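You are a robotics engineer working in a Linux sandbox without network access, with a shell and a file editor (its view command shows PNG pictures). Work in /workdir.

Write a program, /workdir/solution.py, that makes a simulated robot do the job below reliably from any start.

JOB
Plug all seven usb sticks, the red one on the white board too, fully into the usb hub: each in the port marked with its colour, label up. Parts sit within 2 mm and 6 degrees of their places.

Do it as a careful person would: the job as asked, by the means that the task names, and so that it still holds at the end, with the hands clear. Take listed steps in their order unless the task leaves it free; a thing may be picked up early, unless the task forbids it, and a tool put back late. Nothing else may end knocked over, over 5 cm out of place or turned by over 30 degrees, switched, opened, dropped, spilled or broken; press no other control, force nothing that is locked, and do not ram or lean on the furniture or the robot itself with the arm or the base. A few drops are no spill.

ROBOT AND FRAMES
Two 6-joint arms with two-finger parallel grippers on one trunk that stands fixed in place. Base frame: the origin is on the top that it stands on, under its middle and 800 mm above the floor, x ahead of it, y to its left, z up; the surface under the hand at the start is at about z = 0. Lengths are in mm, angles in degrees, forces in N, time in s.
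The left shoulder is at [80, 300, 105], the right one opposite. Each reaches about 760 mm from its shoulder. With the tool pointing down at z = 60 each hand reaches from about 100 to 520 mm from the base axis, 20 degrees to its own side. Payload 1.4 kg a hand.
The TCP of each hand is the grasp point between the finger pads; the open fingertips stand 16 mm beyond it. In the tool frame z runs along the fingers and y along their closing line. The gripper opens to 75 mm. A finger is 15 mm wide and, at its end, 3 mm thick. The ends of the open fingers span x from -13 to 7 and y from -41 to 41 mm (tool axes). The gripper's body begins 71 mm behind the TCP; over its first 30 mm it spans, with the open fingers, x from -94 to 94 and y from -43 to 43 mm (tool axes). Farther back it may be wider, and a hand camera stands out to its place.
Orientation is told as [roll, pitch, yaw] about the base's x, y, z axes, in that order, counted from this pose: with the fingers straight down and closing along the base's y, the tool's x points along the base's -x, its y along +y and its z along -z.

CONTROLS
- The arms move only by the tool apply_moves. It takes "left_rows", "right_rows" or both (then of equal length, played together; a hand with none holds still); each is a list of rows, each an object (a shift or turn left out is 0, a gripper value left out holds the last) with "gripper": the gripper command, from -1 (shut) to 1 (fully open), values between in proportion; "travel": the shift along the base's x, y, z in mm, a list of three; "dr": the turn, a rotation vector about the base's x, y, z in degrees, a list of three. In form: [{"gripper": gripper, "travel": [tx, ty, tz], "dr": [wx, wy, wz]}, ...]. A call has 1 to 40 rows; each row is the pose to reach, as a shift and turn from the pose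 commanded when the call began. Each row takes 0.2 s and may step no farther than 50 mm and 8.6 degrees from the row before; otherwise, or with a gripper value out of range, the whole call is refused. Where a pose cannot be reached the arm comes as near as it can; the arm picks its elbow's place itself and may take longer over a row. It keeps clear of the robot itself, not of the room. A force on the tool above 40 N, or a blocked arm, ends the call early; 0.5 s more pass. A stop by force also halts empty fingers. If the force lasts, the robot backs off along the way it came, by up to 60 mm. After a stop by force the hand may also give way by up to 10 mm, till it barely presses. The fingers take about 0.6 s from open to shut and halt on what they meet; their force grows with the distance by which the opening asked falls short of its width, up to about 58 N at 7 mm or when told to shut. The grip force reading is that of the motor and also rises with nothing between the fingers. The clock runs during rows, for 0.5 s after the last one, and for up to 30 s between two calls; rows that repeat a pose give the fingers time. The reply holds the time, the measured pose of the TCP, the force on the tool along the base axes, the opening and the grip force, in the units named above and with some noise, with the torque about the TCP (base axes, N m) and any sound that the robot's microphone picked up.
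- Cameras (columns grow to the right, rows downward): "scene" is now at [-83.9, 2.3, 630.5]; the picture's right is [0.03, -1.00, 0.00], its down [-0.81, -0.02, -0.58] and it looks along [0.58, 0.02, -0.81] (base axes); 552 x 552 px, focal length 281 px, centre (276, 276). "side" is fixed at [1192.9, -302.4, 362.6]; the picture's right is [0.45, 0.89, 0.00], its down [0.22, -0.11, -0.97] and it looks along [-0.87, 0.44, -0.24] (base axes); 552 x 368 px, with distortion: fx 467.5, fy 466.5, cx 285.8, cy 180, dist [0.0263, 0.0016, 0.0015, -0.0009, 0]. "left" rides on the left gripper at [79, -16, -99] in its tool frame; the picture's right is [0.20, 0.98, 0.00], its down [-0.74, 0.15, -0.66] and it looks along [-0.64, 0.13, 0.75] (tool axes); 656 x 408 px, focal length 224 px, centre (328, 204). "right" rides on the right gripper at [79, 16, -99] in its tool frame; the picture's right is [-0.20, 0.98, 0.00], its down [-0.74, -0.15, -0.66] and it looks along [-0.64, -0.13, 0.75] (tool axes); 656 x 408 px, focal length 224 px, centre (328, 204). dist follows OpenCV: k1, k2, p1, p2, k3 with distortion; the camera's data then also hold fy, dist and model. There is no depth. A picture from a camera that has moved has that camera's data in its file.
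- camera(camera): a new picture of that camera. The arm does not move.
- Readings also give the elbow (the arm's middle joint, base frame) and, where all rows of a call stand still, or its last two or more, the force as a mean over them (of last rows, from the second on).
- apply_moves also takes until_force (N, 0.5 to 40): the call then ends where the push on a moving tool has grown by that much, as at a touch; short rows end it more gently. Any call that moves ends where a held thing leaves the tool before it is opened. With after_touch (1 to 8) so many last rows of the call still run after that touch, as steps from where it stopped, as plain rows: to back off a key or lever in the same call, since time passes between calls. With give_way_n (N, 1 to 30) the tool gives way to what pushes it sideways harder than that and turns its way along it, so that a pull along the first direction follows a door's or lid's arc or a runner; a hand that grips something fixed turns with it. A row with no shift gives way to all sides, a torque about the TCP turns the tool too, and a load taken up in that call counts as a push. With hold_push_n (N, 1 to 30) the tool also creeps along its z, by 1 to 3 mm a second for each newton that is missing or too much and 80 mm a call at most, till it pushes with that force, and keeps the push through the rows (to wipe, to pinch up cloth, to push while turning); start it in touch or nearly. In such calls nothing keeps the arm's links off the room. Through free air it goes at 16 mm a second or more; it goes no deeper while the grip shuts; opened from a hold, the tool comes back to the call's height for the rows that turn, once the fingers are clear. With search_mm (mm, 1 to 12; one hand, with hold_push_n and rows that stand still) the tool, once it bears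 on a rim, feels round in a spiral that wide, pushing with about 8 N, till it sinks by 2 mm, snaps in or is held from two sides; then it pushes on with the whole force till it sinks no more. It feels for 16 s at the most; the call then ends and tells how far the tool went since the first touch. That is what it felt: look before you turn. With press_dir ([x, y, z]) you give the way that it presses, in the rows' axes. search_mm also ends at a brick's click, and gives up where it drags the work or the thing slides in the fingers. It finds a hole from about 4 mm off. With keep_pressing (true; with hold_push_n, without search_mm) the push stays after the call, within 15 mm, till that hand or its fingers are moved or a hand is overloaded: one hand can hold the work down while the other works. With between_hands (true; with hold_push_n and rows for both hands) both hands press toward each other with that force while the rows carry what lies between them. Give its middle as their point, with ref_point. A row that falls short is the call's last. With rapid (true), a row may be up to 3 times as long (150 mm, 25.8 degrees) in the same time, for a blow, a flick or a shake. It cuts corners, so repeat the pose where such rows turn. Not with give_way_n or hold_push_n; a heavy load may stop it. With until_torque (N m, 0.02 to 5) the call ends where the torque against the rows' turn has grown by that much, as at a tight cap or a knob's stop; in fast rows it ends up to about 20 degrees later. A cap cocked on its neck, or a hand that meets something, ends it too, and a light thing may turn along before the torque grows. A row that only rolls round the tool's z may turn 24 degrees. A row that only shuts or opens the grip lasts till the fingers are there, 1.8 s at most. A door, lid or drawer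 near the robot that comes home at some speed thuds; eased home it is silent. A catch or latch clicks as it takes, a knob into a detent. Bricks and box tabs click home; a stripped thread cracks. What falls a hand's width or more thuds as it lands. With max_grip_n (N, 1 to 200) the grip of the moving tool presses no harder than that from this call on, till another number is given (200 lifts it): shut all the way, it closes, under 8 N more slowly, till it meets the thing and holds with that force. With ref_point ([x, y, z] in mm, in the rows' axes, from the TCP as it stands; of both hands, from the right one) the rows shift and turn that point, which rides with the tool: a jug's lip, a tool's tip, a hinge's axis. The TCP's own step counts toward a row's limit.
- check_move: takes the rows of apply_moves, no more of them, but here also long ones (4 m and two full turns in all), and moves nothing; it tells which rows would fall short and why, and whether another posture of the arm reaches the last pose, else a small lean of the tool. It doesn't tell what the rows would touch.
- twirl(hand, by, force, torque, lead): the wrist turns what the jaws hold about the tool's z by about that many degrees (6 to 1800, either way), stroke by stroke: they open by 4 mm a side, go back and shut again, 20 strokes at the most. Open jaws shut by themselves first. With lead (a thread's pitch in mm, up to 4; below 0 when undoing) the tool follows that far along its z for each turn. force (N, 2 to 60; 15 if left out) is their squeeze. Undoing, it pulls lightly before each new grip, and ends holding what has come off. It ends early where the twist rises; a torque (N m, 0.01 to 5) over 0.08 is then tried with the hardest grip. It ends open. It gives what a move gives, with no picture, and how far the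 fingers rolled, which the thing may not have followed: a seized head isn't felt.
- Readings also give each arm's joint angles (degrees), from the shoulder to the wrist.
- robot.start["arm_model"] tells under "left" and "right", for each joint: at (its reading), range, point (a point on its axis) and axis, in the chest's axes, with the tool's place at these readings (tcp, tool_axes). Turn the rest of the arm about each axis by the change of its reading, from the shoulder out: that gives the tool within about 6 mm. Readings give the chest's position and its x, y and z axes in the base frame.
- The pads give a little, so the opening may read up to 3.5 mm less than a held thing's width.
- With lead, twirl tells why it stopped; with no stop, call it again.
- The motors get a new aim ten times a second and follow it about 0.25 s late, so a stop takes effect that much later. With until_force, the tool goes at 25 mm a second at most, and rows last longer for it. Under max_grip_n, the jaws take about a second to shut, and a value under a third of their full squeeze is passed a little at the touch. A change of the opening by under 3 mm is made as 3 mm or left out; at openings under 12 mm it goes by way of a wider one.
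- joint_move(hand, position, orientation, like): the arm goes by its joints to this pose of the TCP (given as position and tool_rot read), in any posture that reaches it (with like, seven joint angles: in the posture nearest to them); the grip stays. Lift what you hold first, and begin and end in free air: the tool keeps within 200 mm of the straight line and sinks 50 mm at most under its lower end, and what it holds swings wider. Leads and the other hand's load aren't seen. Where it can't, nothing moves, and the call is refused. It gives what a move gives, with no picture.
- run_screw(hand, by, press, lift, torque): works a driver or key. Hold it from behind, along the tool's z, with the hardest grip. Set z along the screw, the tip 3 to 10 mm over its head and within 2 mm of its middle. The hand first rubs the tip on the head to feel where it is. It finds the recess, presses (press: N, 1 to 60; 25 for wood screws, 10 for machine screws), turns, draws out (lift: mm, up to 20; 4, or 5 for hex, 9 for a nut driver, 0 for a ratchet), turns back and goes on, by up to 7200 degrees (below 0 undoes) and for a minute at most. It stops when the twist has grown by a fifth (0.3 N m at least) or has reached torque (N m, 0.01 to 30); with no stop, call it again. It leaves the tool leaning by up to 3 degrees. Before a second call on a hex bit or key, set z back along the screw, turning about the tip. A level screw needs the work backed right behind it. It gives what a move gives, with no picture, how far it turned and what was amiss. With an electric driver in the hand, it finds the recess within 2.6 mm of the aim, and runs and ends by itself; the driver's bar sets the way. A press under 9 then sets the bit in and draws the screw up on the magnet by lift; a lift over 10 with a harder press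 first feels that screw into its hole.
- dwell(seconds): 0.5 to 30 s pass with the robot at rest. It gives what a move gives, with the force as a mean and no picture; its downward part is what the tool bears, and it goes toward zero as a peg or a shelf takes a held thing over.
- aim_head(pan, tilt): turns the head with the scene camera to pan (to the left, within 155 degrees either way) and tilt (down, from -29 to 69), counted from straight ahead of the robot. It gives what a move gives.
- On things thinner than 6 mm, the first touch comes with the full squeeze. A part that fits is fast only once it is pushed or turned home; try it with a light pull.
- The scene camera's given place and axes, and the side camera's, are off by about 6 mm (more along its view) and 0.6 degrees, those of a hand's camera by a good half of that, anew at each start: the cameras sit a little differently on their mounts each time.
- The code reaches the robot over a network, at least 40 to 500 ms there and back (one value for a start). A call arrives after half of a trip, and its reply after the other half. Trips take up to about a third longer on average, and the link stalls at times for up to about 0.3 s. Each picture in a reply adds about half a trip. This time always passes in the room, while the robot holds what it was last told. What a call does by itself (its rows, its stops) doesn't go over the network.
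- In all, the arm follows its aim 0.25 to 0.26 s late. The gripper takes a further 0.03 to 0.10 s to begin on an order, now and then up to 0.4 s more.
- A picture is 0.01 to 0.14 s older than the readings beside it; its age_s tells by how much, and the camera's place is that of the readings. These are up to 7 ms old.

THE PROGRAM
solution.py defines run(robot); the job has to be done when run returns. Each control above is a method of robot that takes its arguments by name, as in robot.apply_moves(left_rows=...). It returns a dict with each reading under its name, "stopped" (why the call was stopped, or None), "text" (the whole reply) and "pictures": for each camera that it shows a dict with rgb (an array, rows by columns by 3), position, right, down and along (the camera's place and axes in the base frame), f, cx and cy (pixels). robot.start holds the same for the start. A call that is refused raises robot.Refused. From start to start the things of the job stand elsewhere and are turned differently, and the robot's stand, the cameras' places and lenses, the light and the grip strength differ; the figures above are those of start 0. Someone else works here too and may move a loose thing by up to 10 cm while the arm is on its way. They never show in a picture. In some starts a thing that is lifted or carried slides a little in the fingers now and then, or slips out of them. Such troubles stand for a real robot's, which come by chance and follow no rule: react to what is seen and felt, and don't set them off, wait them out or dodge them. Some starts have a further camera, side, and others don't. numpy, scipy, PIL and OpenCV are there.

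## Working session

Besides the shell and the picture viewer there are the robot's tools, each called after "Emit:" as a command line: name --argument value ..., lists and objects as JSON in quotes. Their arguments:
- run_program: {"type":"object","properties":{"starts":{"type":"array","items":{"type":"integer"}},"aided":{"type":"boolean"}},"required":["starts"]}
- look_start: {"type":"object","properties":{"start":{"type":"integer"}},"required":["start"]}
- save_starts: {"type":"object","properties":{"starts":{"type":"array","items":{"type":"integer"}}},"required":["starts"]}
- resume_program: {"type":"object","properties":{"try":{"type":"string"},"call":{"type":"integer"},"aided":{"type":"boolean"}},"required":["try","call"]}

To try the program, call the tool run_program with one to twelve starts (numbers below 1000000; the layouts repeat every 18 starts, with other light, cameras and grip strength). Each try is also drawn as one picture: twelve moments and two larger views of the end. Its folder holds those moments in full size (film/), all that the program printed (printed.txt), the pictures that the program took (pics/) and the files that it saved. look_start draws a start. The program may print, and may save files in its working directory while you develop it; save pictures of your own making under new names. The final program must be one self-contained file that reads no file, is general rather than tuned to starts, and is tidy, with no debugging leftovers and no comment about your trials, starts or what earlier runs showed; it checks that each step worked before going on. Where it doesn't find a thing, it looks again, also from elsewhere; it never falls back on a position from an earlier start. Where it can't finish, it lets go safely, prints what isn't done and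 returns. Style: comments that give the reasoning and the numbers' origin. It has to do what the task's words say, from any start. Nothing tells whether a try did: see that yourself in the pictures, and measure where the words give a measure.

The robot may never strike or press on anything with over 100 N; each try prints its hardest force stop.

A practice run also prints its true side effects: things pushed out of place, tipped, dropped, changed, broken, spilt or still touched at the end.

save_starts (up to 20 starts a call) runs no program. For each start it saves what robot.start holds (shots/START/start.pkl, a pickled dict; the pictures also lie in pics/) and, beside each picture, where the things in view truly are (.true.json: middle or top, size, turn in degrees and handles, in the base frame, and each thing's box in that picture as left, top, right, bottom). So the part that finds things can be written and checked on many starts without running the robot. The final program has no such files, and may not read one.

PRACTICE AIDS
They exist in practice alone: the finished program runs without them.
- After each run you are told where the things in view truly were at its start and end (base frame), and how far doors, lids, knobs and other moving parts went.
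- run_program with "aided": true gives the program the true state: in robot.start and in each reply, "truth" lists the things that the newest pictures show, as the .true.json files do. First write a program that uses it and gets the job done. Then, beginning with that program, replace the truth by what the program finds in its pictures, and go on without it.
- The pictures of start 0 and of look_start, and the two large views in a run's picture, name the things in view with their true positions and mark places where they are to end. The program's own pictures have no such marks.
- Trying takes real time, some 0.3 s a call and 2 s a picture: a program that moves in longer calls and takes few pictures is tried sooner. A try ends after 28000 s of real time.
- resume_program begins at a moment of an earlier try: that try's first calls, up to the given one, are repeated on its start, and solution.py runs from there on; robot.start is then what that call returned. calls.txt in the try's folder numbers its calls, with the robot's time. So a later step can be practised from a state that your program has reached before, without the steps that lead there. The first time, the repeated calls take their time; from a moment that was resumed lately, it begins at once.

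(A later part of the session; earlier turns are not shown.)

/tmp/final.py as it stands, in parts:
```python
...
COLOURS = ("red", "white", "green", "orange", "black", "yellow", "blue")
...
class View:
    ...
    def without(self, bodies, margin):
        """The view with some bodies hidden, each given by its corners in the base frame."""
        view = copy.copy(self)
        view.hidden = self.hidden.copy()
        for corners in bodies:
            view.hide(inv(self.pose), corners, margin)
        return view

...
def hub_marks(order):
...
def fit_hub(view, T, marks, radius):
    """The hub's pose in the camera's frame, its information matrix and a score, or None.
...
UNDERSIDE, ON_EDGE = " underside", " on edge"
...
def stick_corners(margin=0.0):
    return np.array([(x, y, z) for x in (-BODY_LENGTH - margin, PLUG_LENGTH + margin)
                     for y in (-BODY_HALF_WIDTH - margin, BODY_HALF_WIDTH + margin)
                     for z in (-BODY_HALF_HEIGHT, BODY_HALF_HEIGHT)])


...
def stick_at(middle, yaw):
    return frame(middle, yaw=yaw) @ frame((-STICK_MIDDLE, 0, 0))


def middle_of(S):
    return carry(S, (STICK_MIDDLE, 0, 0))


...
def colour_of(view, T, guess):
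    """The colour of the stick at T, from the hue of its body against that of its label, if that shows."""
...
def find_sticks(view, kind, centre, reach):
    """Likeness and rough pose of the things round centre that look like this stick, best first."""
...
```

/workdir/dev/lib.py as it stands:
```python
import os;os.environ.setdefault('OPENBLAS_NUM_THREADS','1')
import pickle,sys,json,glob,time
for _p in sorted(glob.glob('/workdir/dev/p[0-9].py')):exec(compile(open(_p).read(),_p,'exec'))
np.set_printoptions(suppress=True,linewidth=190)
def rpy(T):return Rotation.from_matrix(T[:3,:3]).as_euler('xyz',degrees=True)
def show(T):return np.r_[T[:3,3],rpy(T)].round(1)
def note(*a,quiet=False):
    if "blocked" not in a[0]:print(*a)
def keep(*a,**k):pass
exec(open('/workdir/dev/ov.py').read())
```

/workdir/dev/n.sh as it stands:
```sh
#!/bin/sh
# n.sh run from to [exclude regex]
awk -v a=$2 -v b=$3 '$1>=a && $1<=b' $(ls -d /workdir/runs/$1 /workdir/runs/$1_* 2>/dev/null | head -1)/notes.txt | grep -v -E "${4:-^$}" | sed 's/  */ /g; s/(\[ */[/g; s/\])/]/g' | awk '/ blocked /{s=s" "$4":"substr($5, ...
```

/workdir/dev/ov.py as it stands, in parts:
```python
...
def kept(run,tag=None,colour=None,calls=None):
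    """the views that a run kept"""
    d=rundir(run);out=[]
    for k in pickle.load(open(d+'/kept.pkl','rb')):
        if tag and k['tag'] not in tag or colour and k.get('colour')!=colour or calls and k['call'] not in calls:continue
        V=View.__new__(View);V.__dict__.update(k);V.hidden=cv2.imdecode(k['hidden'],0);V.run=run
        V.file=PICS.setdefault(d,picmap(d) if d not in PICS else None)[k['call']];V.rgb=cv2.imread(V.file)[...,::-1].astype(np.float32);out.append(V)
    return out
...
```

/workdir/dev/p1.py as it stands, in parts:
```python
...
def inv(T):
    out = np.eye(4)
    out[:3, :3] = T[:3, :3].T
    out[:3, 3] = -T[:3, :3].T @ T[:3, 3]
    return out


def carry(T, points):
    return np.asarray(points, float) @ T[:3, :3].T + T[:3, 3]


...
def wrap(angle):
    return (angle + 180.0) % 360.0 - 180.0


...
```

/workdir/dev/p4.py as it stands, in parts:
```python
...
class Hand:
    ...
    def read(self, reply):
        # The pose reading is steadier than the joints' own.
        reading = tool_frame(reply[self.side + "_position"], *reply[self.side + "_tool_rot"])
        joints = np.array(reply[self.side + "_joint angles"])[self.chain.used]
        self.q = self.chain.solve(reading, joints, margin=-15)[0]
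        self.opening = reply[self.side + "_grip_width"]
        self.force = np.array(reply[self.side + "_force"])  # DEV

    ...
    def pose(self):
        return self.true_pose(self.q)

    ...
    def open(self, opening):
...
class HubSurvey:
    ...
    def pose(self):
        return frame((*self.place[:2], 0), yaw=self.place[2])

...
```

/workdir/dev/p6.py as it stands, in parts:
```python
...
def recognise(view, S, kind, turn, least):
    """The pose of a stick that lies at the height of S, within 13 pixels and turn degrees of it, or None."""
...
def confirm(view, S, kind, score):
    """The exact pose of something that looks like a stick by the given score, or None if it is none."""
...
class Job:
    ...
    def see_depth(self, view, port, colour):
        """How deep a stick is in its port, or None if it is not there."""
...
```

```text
truly, at the end (base frame, mm): usb stick middle [243.0, 268.0, 23.0], turned -180.0 degrees; usb stick middle [243.0, 222.0, 23.0], turned 180.0 degrees; usb stick middle [243.0, 176.0, 23.0], turned -180.0 degrees; usb stick middle [243.0, 130.0, 23.0], turned -180.0 degrees; usb stick middle [243.0, 84.0, 23.0], turned 180.0 degrees; usb stick middle [243.0, 38.0, 23.0], turned -180.0 degrees; usb stick middle [243.0, -8.0, 23.0], turned -180.0 degrees; bench scale tare button middle [339.0, -455.0, 19.0], slid to -0.0 (shut 0.0, open 2.0); bench scale middle [425.0, -400.0, 9.0], turned -90.0 degrees; red test lead middle [395.0, 494.0, 3.0]; crimp pin middle [404.0, 294.0, 3.0], turned -59.0 degrees; steel parts dish middle [390.0, -590.0, 21.0], turned -90.0 degrees; copier power key middle [590.0, -366.0, 46.0], slid to -0.0 (shut 0.0, open 2.0); copier check key middle [590.0, -450.0, 46.0], slid to -0.0 (shut 0.0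, open 2.0); camera target plate middle [514.0, 281.0, 14.0], turned -98.0 degrees; copier erase key middle [590.0, -490.0, 46.0], slid to -0.0 (shut 0.0, open 2.0)
truly, parts that move: bench scale tare button slides from 0 (shut) to 2 (open) mm: -0 at the start, -0 to -0 on the way, -0 at the end; copier power key slides from 0 (shut) to 2 (open) mm: -0 at the start, -0 to -0 on the way, -0 at the end; copier copy key slides from 0 (shut) to 2 (open) mm: -0 at the start, -0 to -0 on the way, -0 at the end; copier check key slides from 0 (shut) to 2 (open) mm: -0 at the start, -0 to -0 on the way, -0 at the end; pendant reverse key slides from 0 (shut) to 2 (open) mm: -0 at the start, -0 to -0 on the way, -0 at the end; pendant stop key slides from 0 (shut) to 2 (open) mm: -0 at the start, -0 to -0 on the way, -0 at the end; pendant minus key slides from 0 (shut) to 2 (open) mm: -0 at the start, -0 to -0 on the way, -0 at the end; pendant run key slides from 0 (shut) to 2 (open) mm: -0 at the start, -0 to -0 on the way, -0 at the end
251 !! black right (0, -8, 0) black it is no longer under the hand
All seven sticks are plugged in.
{'re': 12.1, 'wh': 11.9, 'gr': 12.5, 'or': 12.4, 'bl': 12.4, 'ye': 12.3}
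real 1662 cpu 159 sim 859 loud 1

start 310: the program ran to its end; ended at 707 s after 469 calls; force stops 0; side effects: none; picture: runs/032_start310/film.png
truly, at the start (base frame, mm): usb stick middle [635.0, 259.0, 17.0], turned -85.0 degrees; usb stick middle [436.0, -41.0, 4.0], turned -140.0 degrees; usb stick middle [356.0, -204.0, 4.0], turned -158.0 degrees; usb stick middle [318.0, -125.0, 4.0], turned -158.0 degrees; usb stick middle [291.0, -269.0, 4.0], turned 178.0 degrees; usb stick middle [206.0, -278.0, 4.0], turned -165.0 degrees; usb stick middle [432.0, -312.0, 4.0], turned -100.0 degrees; crimp pin middle [354.0, 194.0, 3.0], turned -59.0 degrees; red test lead middle [345.0, 394.0, 3.0]; camera target plate middle [495.0, 169.0, 14.0], turned -87.0 degrees; bench scale middle [375.0, -500.0, 9.0], turned -90.0 degrees; copier power key middle [540.0, -466.0, 46.0], slid to -0.0 (shut 0.0, open 2.0); white plastic board middle [622.0, 314.0, 6.0], turned -86.0 degrees; dowel pin middle [366.0, -61.0, 29.0], turned -90.0 degrees; dowel pin middle [314.0, -61.0, 29.0], turned -90.0 degrees; copier copy key middle [540.0, -510.0, 46.0], slid to -0.0 (shut 0.0, open 2.0)
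truly, at the end (base frame, mm): usb stick middle [193.0, 168.0, 23.0], turned -180.0 degrees; usb stick middle [193.0, 122.0, 23.0], turned 180.0 degrees; usb stick middle [193.0, 76.0, 23.0], turned -180.0 degrees; usb stick middle [193.0, 30.0, 23.0], turned 180.0 degrees; usb stick middle [193.0, -16.0, 23.0], turned -180.0 degrees; usb stick middle [193.0, -62.0, 23.0], turned -180.0 degrees; usb stick middle [193.0, -108.0, 23.0], turned -180.0 degrees; red test lead middle [345.0, 394.0, 3.0]; bench scale middle [375.0, -500.0, 9.0], turned -90.0 degrees; copier power key middle [540.0, -466.0, 46.0], slid to -0.0 (shut 0.0, open 2.0); bench scale tare button middle [289.0, -555.0, 19.0], slid to -0.0 (shut 0.0, open 2.0); copier copy key middle [540.0, -510.0, 46.0], slid to -0.0 (shut 0.0, open 2.0); copier check key middle [540.0, -550.0, 46.0], slid to -0.0 (shut 0.0, open 2.0); crimp pin middle [354.0, 194.0, 3.0], turned -59.0 degrees; copier erase key middle [540.0, -590.0, 46.0], slid to -0.0 (shut 0.0, open 2.0); stick copier middle [580.0, -530.0, 23.0], turned -90.0 degrees
truly, parts that move: copier power key slides from 0 (shut) to 2 (open) mm: -0 at the start, -0 to -0 on the way, -0 at the end; copier copy key slides from 0 (shut) to 2 (open) mm: -0 at the start, -0 to -0 on the way, -0 at the end; bench scale tare button slides from 0 (shut) to 2 (open) mm: -0 at the start, -0 to -0 on the way, -0 at the end; copier check key slides from 0 (shut) to 2 (open) mm: -0 at the start, -0 to -0 on the way, -0 at the end; copier erase key slides from 0 (shut) to 2 (open) mm: -0 at the start, -0 to -0 on the way, -0 at the end; pendant power key slides from 0 (shut) to 2 (open) mm: -0 at the start, -0 to -0 on the way, -0 at the end; pendant reverse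 key slides from 0 (shut) to 2 (open) mm: -0 at the start, -0 to -0 on the way, -0 at the end; pendant minus key slides from 0 (shut) to 2 (open) mm: -0 at the start, -0 to -0 on the way, -0 at the end
All seven sticks are plugged in.
{'re': 12.1, 'wh': 12.3, 'gr': 12.8, 'or': 12.8, 'bl': 12.8, 'ye': 12.6}
real 1527 cpu 157 sim 706 loud 0

start 320: the program ran to its end; ended at 1475 s after 985 calls; force stops 0; side effects: none; picture: runs/032_start320/film.png
truly, at the start (base frame, mm): usb stick middle [647.0, 389.0, 17.0], turned -91.0 degrees; usb stick middle [181.0, -177.0, 4.0], turned 43.0 degrees; usb stick middle [433.0, -155.0, 4.0], turned -98.0 degrees; usb stick middle [171.0, -86.0, 4.0], turned 70.0 degrees; usb stick middle [386.0, 258.0, 4.0], turned 25.0 degrees; usb stick middle [430.0, -12.0, 4.0], turned -19.0 degrees; usb stick middle [322.0, -92.0, 4.0], turned -123.0 degrees; bench scale middle [375.0, -350.0, 9.0], turned -90.0 degrees; crimp pin middle [354.0, 344.0, 3.0], turned -59.0 degrees; camera target plate middle [498.0, 316.0, 14.0], turned -93.0 degrees; copier power key middle [540.0, -316.0, 46.0], slid to -0.0 (shut 0.0, open 2.0); copier copy key middle [540.0, -360.0, 46.0], slid to -0.0 (shut 0.0, open 2.0); dowel pin middle [366.0, 141.0, 29.0], turned -90.0 degrees; bench scale tare button middle [289.0, -405.0, 19.0], slid to -0.0 (shut 0.0, open 2.0); copier check key middle [540.0, -400.0, 46.0], slid to -0.0 (shut 0.0, open 2.0); dowel pin middle [314.0, 141.0, 29.0], turned -90.0 degrees
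truly, at the end (base frame, mm): usb stick middle [193.0, 319.0, 23.0], turned 179.0 degrees; usb stick middle [193.0, 272.0, 23.0], turned 180.0 degrees; usb stick middle [193.0, 226.0, 23.0], turned 180.0 degrees; usb stick middle [193.0, 180.0, 23.0], turned -180.0 degrees; usb stick middle [193.0, 134.0, 23.0], turned 180.0 degrees; usb stick middle [193.0, 88.0, 23.0], turned -180.0 degrees; usb stick middle [193.0, 42.0, 23.0], turned -180.0 degrees; bench scale middle [375.0, -350.0, 9.0], turned -90.0 degrees; bench scale tare button middle [289.0, -405.0, 19.0], slid to -0.0 (shut 0.0, open 2.0); crimp pin middle [354.0, 344.0, 3.0], turned -59.0 degrees; copier check key middle [540.0, -400.0, 46.0], slid to -0.0 (shut 0.0, open 2.0); red test lead middle [345.0, 544.0, 3.0]; copier erase key middle [540.0, -440.0, 46.0], slid to -0.0 (shut 0.0, open 2.0); copier copy key middle [540.0, -360.0, 46.0], slid to -0.0 (shut 0.0, open 2.0); steel parts dish middle [340.0, -540.0, 21.0], turned -90.0 degrees; copier power key middle [540.0, -316.0, 46.0], slid to -0.0 (shut 0.0, open 2.0)
truly, parts that move: copier power key slides from 0 (shut) to 2 (open) mm: -0 at the start, -0 to -0 on the way, -0 at the end; copier copy key slides from 0 (shut) to 2 (open) mm: -0 at the start, -0 to -0 on the way, -0 at the end; bench scale tare button slides from 0 (shut) to 2 (open) mm: -0 at the start, -0 to -0 on the way, -0 at the end; copier check key slides from 0 (shut) to 2 (open) mm: -0 at the start, -0 to -0 on the way, -0 at the end; copier erase key slides from 0 (shut) to 2 (open) mm: -0 at the start, -0 to -0 on the way, -0 at the end; pendant reverse key slides from 0 (shut) to 2 (open) mm: -0 at the start, -0 to -0 on the way, -0 at the end; pendant minus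 key slides from 0 (shut) to 2 (open) mm: -0 at the start, -0 to -0 on the way, -0 at the end; pendant run key slides from 0 (shut) to 2 (open) mm: -0 at the start, -0 to -0 on the way, -0 at the end
66 !! red left (-90, -36, 0) 122 it is no longer under the hand
106 !! red left (0, 3, -33.5, -1) red stopped in row 5 (left hand): the held thing left the tool; the co
204 red in 10.8 left
All seven sticks are plugged in.
{'re': 12.2, 'wh': 11.5, 'gr': 12.5, 'or': 12.4, 'bl': 12.0, 'ye': 12.2}
real 2159 cpu 201 sim 1475 loud 4

start 321: the program ran to its end; ended at 874 s after 507 calls; force stops 0; side effects: none; picture: runs/032_start321/film.png
truly, at the start (base frame, mm): usb stick middle [649.0, 385.0, 17.0], turned -93.0 degrees; usb stick middle [351.0, -196.0, 4.0], turned -89.0 degrees; usb stick middle [120.0, 28.0, 4.0], turned 91.0 degrees; usb stick middle [417.0, -30.0, 4.0], turned 178.0 degrees; usb stick middle [176.0, -165.0, 4.0], turned -55.0 degrees; usb stick middle [478.0, -50.0, 4.0], turned 82.0 degrees; usb stick middle [412.0, -174.0, 4.0], turned -177.0 degrees; crimp pin middle [404.0, 294.0, 3.0], turned -59.0 degrees; camera target plate middle [497.0, 318.0, 14.0], turned -95.0 degrees; bench scale middle [425.0, -400.0, 9.0], turned -90.0 degrees; bench scale tare button middle [339.0, -455.0, 19.0], slid to -0.0 (shut 0.0, open 2.0); copier power key middle [590.0, -366.0, 46.0], slid to -0.0 (shut 0.0, open 2.0); dowel pin middle [416.0, 91.0, 29.0], turned -90.0 degrees; dowel pin middle [364.0, 91.0, 29.0], turned -90.0 degrees; red test lead middle [395.0, 494.0, 3.0]; pin stand middle [390.0, 65.0, 9.0], turned -90.0 degrees
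truly, at the end (base frame, mm): usb stick middle [243.0, 268.0, 23.0], turned -179.0 degrees; usb stick middle [243.0, 222.0, 23.0], turned 180.0 degrees; usb stick middle [243.0, 176.0, 23.0], turned -180.0 degrees; usb stick middle [243.0, 130.0, 23.0], turned -180.0 degrees; usb stick middle [243.0, 84.0, 23.0], turned -180.0 degrees; usb stick middle [243.0, 38.0, 23.0], turned 180.0 degrees; usb stick middle [243.0, -8.0, 23.0], turned -180.0 degrees; bench scale tare button middle [339.0, -455.0, 19.0], slid to -0.0 (shut 0.0, open 2.0); bench scale middle [425.0, -400.0, 9.0], turned -90.0 degrees; crimp pin middle [404.0, 294.0, 3.0], turned -59.0 degrees; red test lead middle [395.0, 494.0, 3.0]; camera target plate middle [497.0, 318.0, 14.0], turned -95.0 degrees; steel parts dish middle [390.0, -590.0, 21.0], turned -90.0 degrees; copier copy key middle [590.0, -410.0, 46.0], slid to -0.0 (shut 0.0, open 2.0); copier check key middle [590.0, -450.0, 46.0], slid to -0.0 (shut 0.0, open 2.0); copier power key middle [590.0, -366.0, 46.0], slid to -0.0 (shut 0.0, open 2.0)
truly, parts that move: bench scale tare button slides from 0 (shut) to 2 (open) mm: -0 at the start, -0 to -0 on the way, -0 at the end; copier power key slides from 0 (shut) to 2 (open) mm: -0 at the start, -0 to -0 on the way, -0 at the end; copier copy key slides from 0 (shut) to 2 (open) mm: -0 at the start, -0 to -0 on the way, -0 at the end; copier check key slides from 0 (shut) to 2 (open) mm: -0 at the start, -0 to -0 on the way, -0 at the end; copier erase key slides from 0 (shut) to 2 (open) mm: -0 at the start, -0 to -0 on the way, -0 at the end; pendant reverse key slides from 0 (shut) to 2 (open) mm: -0 at the start, -0 to -0 on the way, -0 at the end; pendant stop key slides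 from 0 (shut) to 2 (open) mm: -0 at the start, -0 to -0 on the way, -0 at the end; pendant minus key slides from 0 (shut) to 2 (open) mm: -0 at the start, -0 to -0 on the way, -0 at the end
180 !! orange left (0, -8, 0) orange it is no longer under the hand
All seven sticks are plugged in.
{'re': 11.5, 'wh': 12.0, 'gr': 12.5, 'or': 12.4, 'bl': 11.7, 'ye': 11.4}
real 1618 cpu 158 sim 874 loud 1

start 325: the program ran to its end; ended at 826 s after 544 calls; force stops 0; side effects: none; picture: runs/032_start325/film.png
truly, at the start (base frame, mm): usb stick middle [605.0, 405.0, 17.0], turned -91.0 degrees; usb stick middle [387.0, 324.0, 4.0], turned 91.0 degrees; usb stick middle [257.0, -89.0, 4.0], turned 80.0 degrees; usb stick middle [313.0, -28.0, 4.0], turned 69.0 degrees; usb stick middle [277.0, -186.0, 4.0], turned -177.0 degrees; usb stick middle [411.0, 19.0, 4.0], turned -180.0 degrees; usb stick middle [367.0, -160.0, 4.0], turned 84.0 degrees; camera target plate middle [456.0, 332.0, 14.0], turned -93.0 degrees; bench scale middle [375.0, -350.0, 9.0], turned -90.0 degrees; crimp pin middle [354.0, 344.0, 3.0], turned -59.0 degrees; copier power key middle [540.0, -316.0, 46.0], slid to -0.0 (shut 0.0, open 2.0); copier copy key middle [540.0, -360.0, 46.0], slid to -0.0 (shut 0.0, open 2.0); dowel pin middle [366.0, 141.0, 29.0], turned -90.0 degrees; bench scale tare button middle [289.0, -405.0, 19.0], slid to -0.0 (shut 0.0, open 2.0); copier check key middle [540.0, -400.0, 46.0], slid to -0.0 (shut 0.0, open 2.0); dowel pin middle [314.0, 141.0, 29.0], turned -90.0 degrees
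truly, at the end (base frame, mm): usb stick middle [193.0, 319.0, 23.0], turned 176.0 degrees; usb stick middle [193.0, 272.0, 23.0], turned 180.0 degrees; usb stick middle [193.0, 226.0, 23.0], turned -180.0 degrees; usb stick middle [193.0, 180.0, 23.0], turned -180.0 degrees; usb stick middle [193.0, 134.0, 23.0], turned 180.0 degrees; usb stick middle [193.0, 88.0, 23.0], turned -180.0 degrees; usb stick middle [193.0, 42.0, 23.0], turned 180.0 degrees; bench scale middle [375.0, -350.0, 9.0], turned -90.0 degrees; crimp pin middle [354.0, 344.0, 3.0], turned -59.0 degrees; bench scale tare button middle [289.0, -405.0, 19.0], slid to -0.0 (shut 0.0, open 2.0); camera target plate middle [456.0, 332.0, 14.0], turned -93.0 degrees; copier check key middle [540.0, -400.0, 46.0], slid to -0.0 (shut 0.0, open 2.0); steel parts dish middle [340.0, -540.0, 21.0], turned -90.0 degrees; copier erase key middle [540.0, -440.0, 46.0], slid to -0.0 (shut 0.0, open 2.0); red test lead middle [345.0, 544.0, 3.0]; copier copy key middle [540.0, -360.0, 46.0], slid to -0.0 (shut 0.0, open 2.0)
truly, parts that move: copier power key slides from 0 (shut) to 2 (open) mm: -0 at the start, -0 to -0 on the way, -0 at the end; copier copy key slides from 0 (shut) to 2 (open) mm: -0 at the start, -0 to -0 on the way, -0 at the end; bench scale tare button slides from 0 (shut) to 2 (open) mm: -0 at the start, -0 to -0 on the way, -0 at the end; copier check key slides from 0 (shut) to 2 (open) mm: -0 at the start, -0 to -0 on the way, -0 at the end; copier erase key slides from 0 (shut) to 2 (open) mm: -0 at the start, -0 to -0 on the way, -0 at the end; pendant reverse key slides from 0 (shut) to 2 (open) mm: -0 at the start, -0 to -0 on the way, -0 at the end
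All seven sticks are plugged in.
{'re': 12.8, 'wh': 11.4, 'gr': 12.4, 'or': 12.4, 'bl': 12.1, 'ye': 12.1}
real 1654 cpu 165 sim 826 loud 0

start 326: the program ran to its end; ended at 825 s after 620 calls; force stops 0; side effects: none; picture: runs/032_start326/film.png
truly, at the start (base frame, mm): usb stick middle [621.0, 393.0, 17.0], turned -89.0 degrees; usb stick middle [317.0, 23.0, 4.0], turned -10.0 degrees; usb stick middle [81.0, -123.0, 4.0], turned 73.0 degrees; usb stick middle [159.0, -11.0, 4.0], turned 115.0 degrees; usb stick middle [137.0, -240.0, 4.0], turned 170.0 degrees; usb stick middle [420.0, -91.0, 4.0], turned 120.0 degrees; usb stick middle [424.0, 24.0, 4.0], turned -175.0 degrees; bench scale middle [375.0, -350.0, 9.0], turned -90.0 degrees; camera target plate middle [474.0, 314.0, 14.0], turned -91.0 degrees; crimp pin middle [354.0, 344.0, 3.0], turned -59.0 degrees; copier power key middle [540.0, -316.0, 46.0], slid to -0.0 (shut 0.0, open 2.0); copier copy key middle [540.0, -360.0, 46.0], slid to -0.0 (shut 0.0, open 2.0); dowel pin middle [366.0, 141.0, 29.0], turned -90.0 degrees; bench scale tare button middle [289.0, -405.0, 19.0], slid to -0.0 (shut 0.0, open 2.0); dowel pin middle [314.0, 141.0, 29.0], turned -90.0 degrees; pin stand middle [340.0, 115.0, 9.0], turned -90.0 degrees
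truly, at the end (base frame, mm): usb stick middle [193.0, 318.0, 23.0], turned -179.0 degrees; usb stick middle [193.0, 272.0, 23.0], turned -179.0 degrees; usb stick middle [193.0, 226.0, 23.0], turned -180.0 degrees; usb stick middle [193.0, 180.0, 23.0], turned 180.0 degrees; usb stick middle [193.0, 134.0, 23.0], turned 180.0 degrees; usb stick middle [193.0, 88.0, 23.0], turned -179.0 degrees; usb stick middle [193.0, 42.0, 23.0], turned 180.0 degrees; bench scale middle [375.0, -350.0, 9.0], turned -90.0 degrees; bench scale tare button middle [289.0, -405.0, 19.0], slid to -0.0 (shut 0.0, open 2.0); crimp pin middle [354.0, 344.0, 3.0], turned -59.0 degrees; red test lead middle [345.0, 544.0, 3.0]; copier check key middle [540.0, -400.0, 46.0], slid to -0.0 (shut 0.0, open 2.0); copier copy key middle [540.0, -360.0, 46.0], slid to -0.0 (shut 0.0, open 2.0); copier erase key middle [540.0, -440.0, 46.0], slid to -0.0 (shut 0.0, open 2.0); steel parts dish middle [340.0, -540.0, 21.0], turned -90.0 degrees; camera target plate middle [474.0, 314.0, 14.0], turned -91.0 degrees
truly, parts that move: copier power key slides from 0 (shut) to 2 (open) mm: -0 at the start, -0 to -0 on the way, -0 at the end; copier copy key slides from 0 (shut) to 2 (open) mm: -0 at the start, -0 to -0 on the way, -0 at the end; bench scale tare button slides from 0 (shut) to 2 (open) mm: -0 at the start, -0 to -0 on the way, -0 at the end; copier check key slides from 0 (shut) to 2 (open) mm: -0 at the start, -0 to -0 on the way, -0 at the end; copier erase key slides from 0 (shut) to 2 (open) mm: -0 at the start, -0 to -0 on the way, -0 at the end; pendant reverse key slides from 0 (shut) to 2 (open) mm: -0 at the start, -0 to -0 on the way, -0 at the end; pendant minus key slides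 from 0 (shut) to 2 (open) mm: -0 at the start, -0 to -0 on the way, -0 at the end; pendant stop key slides from 0 (shut) to 2 (open) mm: -0 at the start, -0 to -0 on the way, -0 at the end
All seven sticks are plugged in.
{'or': 12.5, 're': 12.2, 'wh': 11.8, 'gr': 12.5, 'bl': 12.2, 'ye': 11.8}
real 1639 cpu 163 sim 825 loud 0

start 335: the program ran to its end; ended at 918 s after 526 calls; force stops 0; side effects: none; picture: runs/032_start335/film.png
truly, at the start (base frame, mm): usb stick middle [569.0, 303.0, 17.0], turned -81.0 degrees; usb stick middle [265.0, -77.0, 4.0], turned 22.0 degrees; usb stick middle [185.0, -237.0, 4.0], turned 66.0 degrees; usb stick middle [370.0, -109.0, 4.0], turned 85.0 degrees; usb stick middle [278.0, 125.0, 4.0], turned 9.0 degrees; usb stick middle [380.0, -308.0, 4.0], turned -14.0 degrees; usb stick middle [102.0, -119.0, 4.0], turned -144.0 degrees; camera target plate middle [436.0, 204.0, 14.0], turned -83.0 degrees; crimp pin middle [304.0, 244.0, 3.0], turned -59.0 degrees; copier power key middle [490.0, -416.0, 46.0], slid to -0.0 (shut 0.0, open 2.0); white plastic board middle [553.0, 358.0, 6.0], turned -82.0 degrees; bench scale middle [325.0, -450.0, 9.0], turned -90.0 degrees; copier copy key middle [490.0, -460.0, 46.0], slid to -0.0 (shut 0.0, open 2.0); red test lead middle [295.0, 444.0, 3.0]; copier check key middle [490.0, -500.0, 46.0], slid to -0.0 (shut 0.0, open 2.0); pendant reverse key middle [540.0, 117.0, 26.0], slid to -0.0 (shut 0.0, open 2.0)
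truly, at the end (base frame, mm): usb stick middle [143.0, 217.0, 23.0], turned -178.0 degrees; usb stick middle [143.0, 172.0, 23.0], turned 180.0 degrees; usb stick middle [143.0, 126.0, 23.0], turned -180.0 degrees; usb stick middle [143.0, 80.0, 23.0], turned 180.0 degrees; usb stick middle [143.0, 34.0, 23.0], turned 180.0 degrees; usb stick middle [143.0, -12.0, 23.0], turned 180.0 degrees; usb stick middle [143.0, -58.0, 23.0], turned -180.0 degrees; bench scale middle [325.0, -450.0, 9.0], turned -90.0 degrees; copier power key middle [490.0, -416.0, 46.0], slid to -0.0 (shut 0.0, open 2.0); red test lead middle [295.0, 444.0, 3.0]; copier copy key middle [490.0, -460.0, 46.0], slid to -0.0 (shut 0.0, open 2.0); copier check key middle [490.0, -500.0, 46.0], slid to -0.0 (shut 0.0, open 2.0); bench scale tare button middle [239.0, -505.0, 19.0], slid to -0.0 (shut 0.0, open 2.0); stick copier middle [530.0, -480.0, 23.0], turned -90.0 degrees; crimp pin middle [304.0, 244.0, 3.0], turned -59.0 degrees; white plastic board middle [553.0, 358.0, 6.0], turned -82.0 degrees
truly, parts that move: copier power key slides from 0 (shut) to 2 (open) mm: -0 at the start, -0 to -0 on the way, -0 at the end; copier copy key slides from 0 (shut) to 2 (open) mm: -0 at the start, -0 to -0 on the way, -0 at the end; copier check key slides from 0 (shut) to 2 (open) mm: -0 at the start, -0 to -0 on the way, -0 at the end; pendant reverse key slides from 0 (shut) to 2 (open) mm: -0 at the start, -0 to -0 on the way, -0 at the end; copier erase key slides from 0 (shut) to 2 (open) mm: -0 at the start, -0 to -0 on the way, -0 at the end; bench scale tare button slides from 0 (shut) to 2 (open) mm: -0 at the start, -0 to -0 on the way, -0 at the end; pendant minus key slides from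 0 (shut) to 2 (open) mm: -0 at the start, -0 to -0 on the way, -0 at the end; pendant run key slides from 0 (shut) to 2 (open) mm: -0 at the start, -0 to -0 on the way, -0 at the end
31    cal skipped right -70.0 there is no way for the arm
All seven sticks are plugged in.
{'re': 12.2, 'wh': 11.9, 'gr': 12.9, 'or': 12.0, 'bl': 12.1, 'ye': 12.3}
real 1719 cpu 161 sim 918 loud 1

start 337: the program ran to its end; ended at 822 s after 536 calls; force stops 0; side effects: none; picture: runs/032_start337/film.png
truly, at the start (base frame, mm): usb stick middle [550.0, 373.0, 17.0], turned -86.0 degrees; usb stick middle [338.0, 163.0, 4.0], turned -177.0 degrees; usb stick middle [380.0, -285.0, 4.0], turned 152.0 degrees; usb stick middle [336.0, -161.0, 4.0], turned -124.0 degrees; usb stick middle [102.0, -62.0, 4.0], turned 90.0 degrees; usb stick middle [309.0, -80.0, 4.0], turned 68.0 degrees; usb stick middle [71.0, -163.0, 4.0], turned 158.0 degrees; camera target plate middle [408.0, 287.0, 14.0], turned -88.0 degrees; copier power key middle [490.0, -416.0, 46.0], slid to -0.0 (shut 0.0, open 2.0); copier copy key middle [490.0, -460.0, 46.0], slid to -0.0 (shut 0.0, open 2.0); bench scale middle [325.0, -450.0, 9.0], turned -90.0 degrees; red test lead middle [295.0, 444.0, 3.0]; white plastic board middle [539.0, 429.0, 6.0], turned -87.0 degrees; copier check key middle [490.0, -500.0, 46.0], slid to -0.0 (shut 0.0, open 2.0); pendant reverse key middle [540.0, 117.0, 26.0], slid to -0.0 (shut 0.0, open 2.0); stick copier middle [530.0, -480.0, 23.0], turned -90.0 degrees
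truly, at the end (base frame, mm): usb stick middle [143.0, 217.0, 23.0], turned -178.0 degrees; usb stick middle [143.0, 172.0, 23.0], turned 180.0 degrees; usb stick middle [143.0, 126.0, 23.0], turned -180.0 degrees; usb stick middle [143.0, 80.0, 23.0], turned -180.0 degrees; usb stick middle [143.0, 34.0, 23.0], turned -180.0 degrees; usb stick middle [143.0, -12.0, 23.0], turned 180.0 degrees; usb stick middle [143.0, -58.0, 23.0], turned -180.0 degrees; copier power key middle [490.0, -416.0, 46.0], slid to -0.0 (shut 0.0, open 2.0); bench scale middle [325.0, -450.0, 9.0], turned -90.0 degrees; copier copy key middle [490.0, -460.0, 46.0], slid to -0.0 (shut 0.0, open 2.0); red test lead middle [295.0, 444.0, 3.0]; copier check key middle [490.0, -500.0, 46.0], slid to -0.0 (shut 0.0, open 2.0); camera target plate middle [408.0, 287.0, 14.0], turned -88.0 degrees; stick copier middle [530.0, -480.0, 23.0], turned -90.0 degrees; bench scale tare button middle [239.0, -505.0, 19.0], slid to -0.0 (shut 0.0, open 2.0); white plastic board middle [539.0, 429.0, 6.0], turned -87.0 degrees
truly, parts that move: copier power key slides from 0 (shut) to 2 (open) mm: -0 at the start, -0 to -0 on the way, -0 at the end; copier copy key slides from 0 (shut) to 2 (open) mm: -0 at the start, -0 to -0 on the way, -0 at the end; copier check key slides from 0 (shut) to 2 (open) mm: -0 at the start, -0 to -0 on the way, -0 at the end; pendant reverse key slides from 0 (shut) to 2 (open) mm: -0 at the start, -0 to -0 on the way, -0 at the end; bench scale tare button slides from 0 (shut) to 2 (open) mm: -0 at the start, -0 to -0 on the way, -0 at the end; copier erase key slides from 0 (shut) to 2 (open) mm: -0 at the start, -0 to -0 on the way, -0 at the end; pendant stop key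 slides from 0 (shut) to 2 (open) mm: -0 at the start, -0 to -0 on the way, -0 at the end; pendant run key slides from 0 (shut) to 2 (open) mm: -0 at the start, -0 to -0 on the way, -0 at the end
29    cal skipped right -70.0 there is no way for the arm
All seven sticks are plugged in.
{'bl': 12.7, 're': 11.9, 'wh': 11.9, 'gr': 12.7, 'or': 12.7, 'ye': 12.2}
real 1663 cpu 166 sim 822 loud 1

start 338: the program ran to its end; ended at 958 s after 683 calls; force stops 0; side effects: none; picture: runs/032_start338/film.png
truly, at the start (base frame, mm): usb stick middle [647.0, 389.0, 17.0], turned -91.0 degrees; usb stick middle [181.0, -177.0, 4.0], turned 43.0 degrees; usb stick middle [433.0, -155.0, 4.0], turned -98.0 degrees; usb stick middle [171.0, -86.0, 4.0], turned 70.0 degrees; usb stick middle [386.0, 258.0, 4.0], turned 25.0 degrees; usb stick middle [430.0, -12.0, 4.0], turned -19.0 degrees; usb stick middle [322.0, -92.0, 4.0], turned -123.0 degrees; bench scale middle [375.0, -350.0, 9.0], turned -90.0 degrees; crimp pin middle [354.0, 344.0, 3.0], turned -59.0 degrees; camera target plate middle [498.0, 316.0, 14.0], turned -93.0 degrees; copier power key middle [540.0, -316.0, 46.0], slid to -0.0 (shut 0.0, open 2.0); copier copy key middle [540.0, -360.0, 46.0], slid to -0.0 (shut 0.0, open 2.0); dowel pin middle [366.0, 141.0, 29.0], turned -90.0 degrees; bench scale tare button middle [289.0, -405.0, 19.0], slid to -0.0 (shut 0.0, open 2.0); dowel pin middle [314.0, 141.0, 29.0], turned -90.0 degrees; copier erase key middle [540.0, -440.0, 46.0], slid to -0.0 (shut 0.0, open 2.0)
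truly, at the end (base frame, mm): usb stick middle [193.0, 319.0, 23.0], turned 178.0 degrees; usb stick middle [193.0, 272.0, 23.0], turned 180.0 degrees; usb stick middle [193.0, 226.0, 23.0], turned 180.0 degrees; usb stick middle [193.0, 180.0, 23.0], turned 180.0 degrees; usb stick middle [193.0, 134.0, 23.0], turned 180.0 degrees; usb stick middle [193.0, 88.0, 23.0], turned 180.0 degrees; usb stick middle [193.0, 42.0, 23.0], turned -179.0 degrees; bench scale middle [375.0, -350.0, 9.0], turned -90.0 degrees; bench scale tare button middle [289.0, -405.0, 19.0], slid to -0.0 (shut 0.0, open 2.0); crimp pin middle [354.0, 344.0, 3.0], turned -59.0 degrees; copier check key middle [540.0, -400.0, 46.0], slid to -0.0 (shut 0.0, open 2.0); copier erase key middle [540.0, -440.0, 46.0], slid to -0.0 (shut 0.0, open 2.0); red test lead middle [345.0, 544.0, 3.0]; copier copy key middle [540.0, -360.0, 46.0], slid to -0.0 (shut 0.0, open 2.0); steel parts dish middle [340.0, -540.0, 21.0], turned -90.0 degrees; copier power key middle [540.0, -316.0, 46.0], slid to -0.0 (shut 0.0, open 2.0)
truly, parts that move: copier power key slides from 0 (shut) to 2 (open) mm: -0 at the start, -0 to -0 on the way, -0 at the end; copier copy key slides from 0 (shut) to 2 (open) mm: -0 at the start, -0 to -0 on the way, -0 at the end; bench scale tare button slides from 0 (shut) to 2 (open) mm: -0 at the start, -0 to -0 on the way, -0 at the end; copier erase key slides from 0 (shut) to 2 (open) mm: -0 at the start, -0 to -0 on the way, -0 at the end; copier check key slides from 0 (shut) to 2 (open) mm: -0 at the start, -0 to -0 on the way, -0 at the end; pendant reverse key slides from 0 (shut) to 2 (open) mm: -0 at the start, -0 to -0 on the way, -0 at the end; pendant minus key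 slides from 0 (shut) to 2 (open) mm: -0 at the start, -0 to -0 on the way, -0 at the end; pendant run key slides from 0 (shut) to 2 (open) mm: -0 at the start, -0 to -0 on the way, -0 at the end
152 white in 11.2 left
165 !! green right (0, -8, 0) 1 it is no longer under the hand
All seven sticks are plugged in.
{'re': 12.6, 'wh': 11.3, 'gr': 12.4, 'or': 12.4, 'bl': 11.5, 'ye': 12.2}
real 1766 cpu 166 sim 958 loud 2
```

```bash
cd /workdir; cat > /tmp/t53.py <<'E'
exec(open('/workdir/dev/lib.py').read())
import re,collections
R=[]
for d in sorted(glob.glob('/workdir/runs/0[23][0-9]_*')):
    if int(d.split('/')[-1][:3]) not in (22,24,26,27,29,30,31,32): continue
    try:K=pickle.load(open(d+'/kept.pkl','rb'))
    except Exception: continue
    dep={}
    for l in open(d+'/notes.txt'):
        m=re.match(r'\s*(\d+)\s+\d+ (\w+) in ([\d.]+)',l)
        if m:dep[int(m[1])]=float(m[3])
    for k in K:
        if k['tag']=='depth' and k['call'] in dep and k['truth']:
            c=middle_of(k['S']);t=min([x for x in k['truth'] if x['name']=='usb stick'],key=lambda x:np.linalg.norm(x['centre']-c))
            x=t['centre'][0];R.append((k['colour'],dep[k['call']],(x-143+25)%50-25,wrap(t['yaw']-180),t.get('tilt'),t['centre'][2],d[-12:],k['call']))
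print(len(R))
for sh in sorted({r[2] for r in R},reverse=True):
    v=np.array([r[1] for r in R if r[2]==sh]);print('short',sh,len(v),np.percentile(v,[0,5,50,100]).round(1))
for c in COLOURS:
    v=np.array([r[1] for r in R if r[2]==0 and r[0]==c]);print(c,len(v),v.mean().round(2),v.std().round(2),v.min())
print([(r[0],r[3],r[4],r[5],r[6]) for r in R if r[2]>-2 and (abs(r[3])>=3 or r[4]>=2)])
print([(r[0],r[1],r[2],r[6]) for r in R if -4<r[2]<0])
E
python3 /tmp/t53.py; W=170 dev/n.sh 032_start307 75 112 'hub |leads|inspect|blocked' | head -24
```

```text
427
short 0.0 390 [10.8 11.5 12.4 14. ]
short -1.0 6 [10.6 10.6 11.  11.3]
short -2.0 14 [ 9.5  9.6 10.4 10.5]
short -3.0 4 [9.2 9.2 9.4 9.6]
short -5.0 10 [6.9 6.9 7.1 7.3]
short -6.0 3 [6.3 6.3 6.7 7.8]
red 57 12.18 0.35 11.5
white 55 11.75 0.33 11.2
green 55 12.58 0.21 11.9
orange 55 12.46 0.22 11.8
black 55 12.42 0.3 11.9
yellow 57 12.28 0.49 11.0
blue 56 12.38 0.49 10.8
[('green', 0.0, 2, 23.0, '022_start109'), ('green', 0.0, 2, 23.0, '022_start109'), ('red', 3.0, 1, 23.0, '022_start121'), ('red', -4.0, 1, 23.0, '027_start145'), ('red', -4.0, 1, 23.0, '027_start163'), ('red', -3.0, 1, 23.0, '027_start164'), ('green', 3.0, 1, 23.0, '031_start314'), ('red', -4.0, 1, 23.0, '032_start307'), ('red', -1.0, 2, 23.0, '032_start320'), ('red', -1.0, 2, 23.0, '032_start320'), ('red', -4.0, 1, 23.0, '032_start325')]
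[('green', 10.5, -2.0, '022_start109'), ('green', 10.5, -2.0, '022_start109'), ('green', 11.1, -1.0, '022_start109'), ('green', 11.0, -1.0, '022_start109'), ('white', 9.7, -2.0, '022_start113'), ('white', 9.5, -2.0, '022_start113'), ('red', 9.2, -3.0, '022_start114'), ('red', 9.3, -3.0, '022_start114'), ('green', 9.5, -3.0, '024_start128'), ('green', 9.6, -3.0, '024_start128'), ('red', 10.5, -2.0, '027_start128'), ('red', 10.4, -2.0, '027_start128'), ('red', 11.3, -1.0, '027_start128'), ('red', 10.2, -2.0, '027_start164'), ('red', 9.9, -2.0, '027_start164'), ('red', 10.4, -2.0, '027_start164'), ('red', 10.3, -2.0, '027_start164'), ('red', 10.4, -2.0, '027_start164'), ('red', 10.5, -2.0, '027_start164'), ('red', 10.3, -2.0, '030_start212'), ('red', 10.1, -2.0, '030_start212'), ('red', 11.3, -1.0, '031_start302'), ('red', 10.8, -1.0, '032_start320'), ('red', 10.6, -1.0, '032_start320')]
 75 257 load red 0.53 None ((0.44), [0.7, -0.5, 1.3, 0.1, -0.5, 0.3])
 76 260 set [-0.1 1.6 0.3 0.3 0.4 0.2] [ 1.2 -2.2 1.4]
 78 263 plan [('left', (0, 0, -33.5, -1), 'red')]
 81 272 red left (0, 0, -33.5, -1) to red
 89 285 grasp [ 0.1 0.5 0.7 -0.2 0.2 0.2] 20.0 [ 0.2 -0.7 0.3]
 94 298 load red 0.71 ((0.64), False) ((0.56), [0.8, 0.1, 0.5, -0. , 0.4, -1.3])
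 98 306 load red 0.75 None ((0.48), [-0.2, -0.4, -0.7, -0. , 2.1, -1.3])
 98 306 touch red [-0.2 2.9 -1.8] [-0. 2.7 -2.1 0.1 6.3 -7. ] grip [ 1.1 0.1 0.4 0. 2.2 -2.5] [-4.4 0. 0.4]
 100 315 load red 0.73 None ((0.49), [0. , -0. , 0.1, -0. , -0.3, 0.2])
 100 315 swept red [ 4.6 -0.6 -1.9] [ 4.9 -1.2 -1.9] [-3.3 -1.2 -1.6]
 100 315 dropped rows [24 25 26] of 27
 101 321 pushed red 18.0 [13.6 2.8 2.7] [0.6 5.5 5.8]
 104 324 depth red 0.55 9 ((0.49), [13.1, -0.3, 0.2, -0.3, -1.6, -2.5])
 104 324 red in 13.1 left
 104 324 plan [('left', (0, -8, 0), [-144.0, -45.0], ('left', (0, -14, 24), 'white')]
 107 335 spot white 0.81 [382. 327. 5.] -90 ((1.25), (0.42), 'white', 0.74)
 107 335 white left (0, -8, 0) to 121
 111 343 ground 5 -4.4 z 0.7 [ 0.1 -1.2 -0.6]
 112 345 ground 11 -4.6 z 0.4 [-1.7 -0.8 1.8]
```

```bash
cd /workdir; cat > /tmp/t54.py <<'E'
exec(open('/workdir/dev/lib.py').read())
import traceback,collections,warnings
warnings.simplefilter('error')
def note(*a,**k):pass
rng=np.random.default_rng(int(sys.argv[1]));Vs=kept('032_start320')[::3];err=collections.Counter();t0=time.time();n=0
marks=hub_marks(COLOURS);J=Job.__new__(Job)
kinds=[c+f+s for c in COLOURS for f in('',UNDERSIDE) for s in('',ON_EDGE)]
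while time.time()-t0<200:
    V=Vs[rng.integers(len(Vs))];kind=kinds[rng.integers(len(kinds))] if rng.random()<.5 else COLOURS[rng.integers(7)]
    c=V.pose[:3,3]+rng.normal(0,1,3)*(100,100,0);c[2]=rng.choice([4,17,50,23,V.pose[2,3]-rng.uniform(-20,60)]);S=stick_at(c,rng.uniform(0,360));T=inv(V.pose)@S
    if rng.random()<.2:V=V.without([carry(S,stick_corners(rng.uniform(0,200)))],2)
    for name,f in(('recognise',lambda:recognise(V,S,kind,8,-1)),('confirm',lambda:confirm(V,S,kind,.7)),('colour',lambda:colour_of(V,T,kind)),
                  ('depth',lambda:J.see_depth(V,S,kind.split()[0])),('hub',lambda:fit_hub(V,T,marks,16)),('find',lambda:rng.random()<.3 and find_sticks(V,kind,c,125))):
        try:f()
        except Exception as e:
            tb=traceback.extract_tb(e.__traceback__);err[name,type(e).__name__,str(e)[:60],[f'{x.name}:{x.lineno}' for x in tb if '/dev/p' in x.filename][-1]]+=1
    n+=1
print(n);[print(k,v) for k,v in err.items()]
E
(python3 /tmp/t54.py 1 & python3 /tmp/t54.py 2; wait) 2>&1 | tail -20
```

```text
Exception ignored in: <_io.FileIO name='/workdir/runs/032_start320/kept.pkl' mode='rb' closefd=True>
Traceback (most recent call last):
  File "<string>", line 37, in kept
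ResourceWarning: unclosed file <_io.BufferedReader name='/workdir/runs/032_start320/kept.pkl'>
Exception ignored in: <_io.FileIO name='/workdir/runs/032_start320/kept.pkl' mode='rb' closefd=True>
Traceback (most recent call last):
  File "<string>", line 37, in kept
ResourceWarning: unclosed file <_io.BufferedReader name='/workdir/runs/032_start320/kept.pkl'>
Exception ignored in: <_io.FileIO name='/workdir/runs/032_start320/log.pkl' mode='rb' closefd=True>
Traceback (most recent call last):
  File "<string>", line 44, in picmap
ResourceWarning: unclosed file <_io.BufferedReader name='/workdir/runs/032_start320/log.pkl'>
Exception ignored in: <_io.FileIO name='/workdir/runs/032_start320/log.pkl' mode='rb' closefd=True>
Traceback (most recent call last):
  File "<string>", line 44, in picmap
ResourceWarning: unclosed file <_io.BufferedReader name='/workdir/runs/032_start320/log.pkl'>
165
189
```

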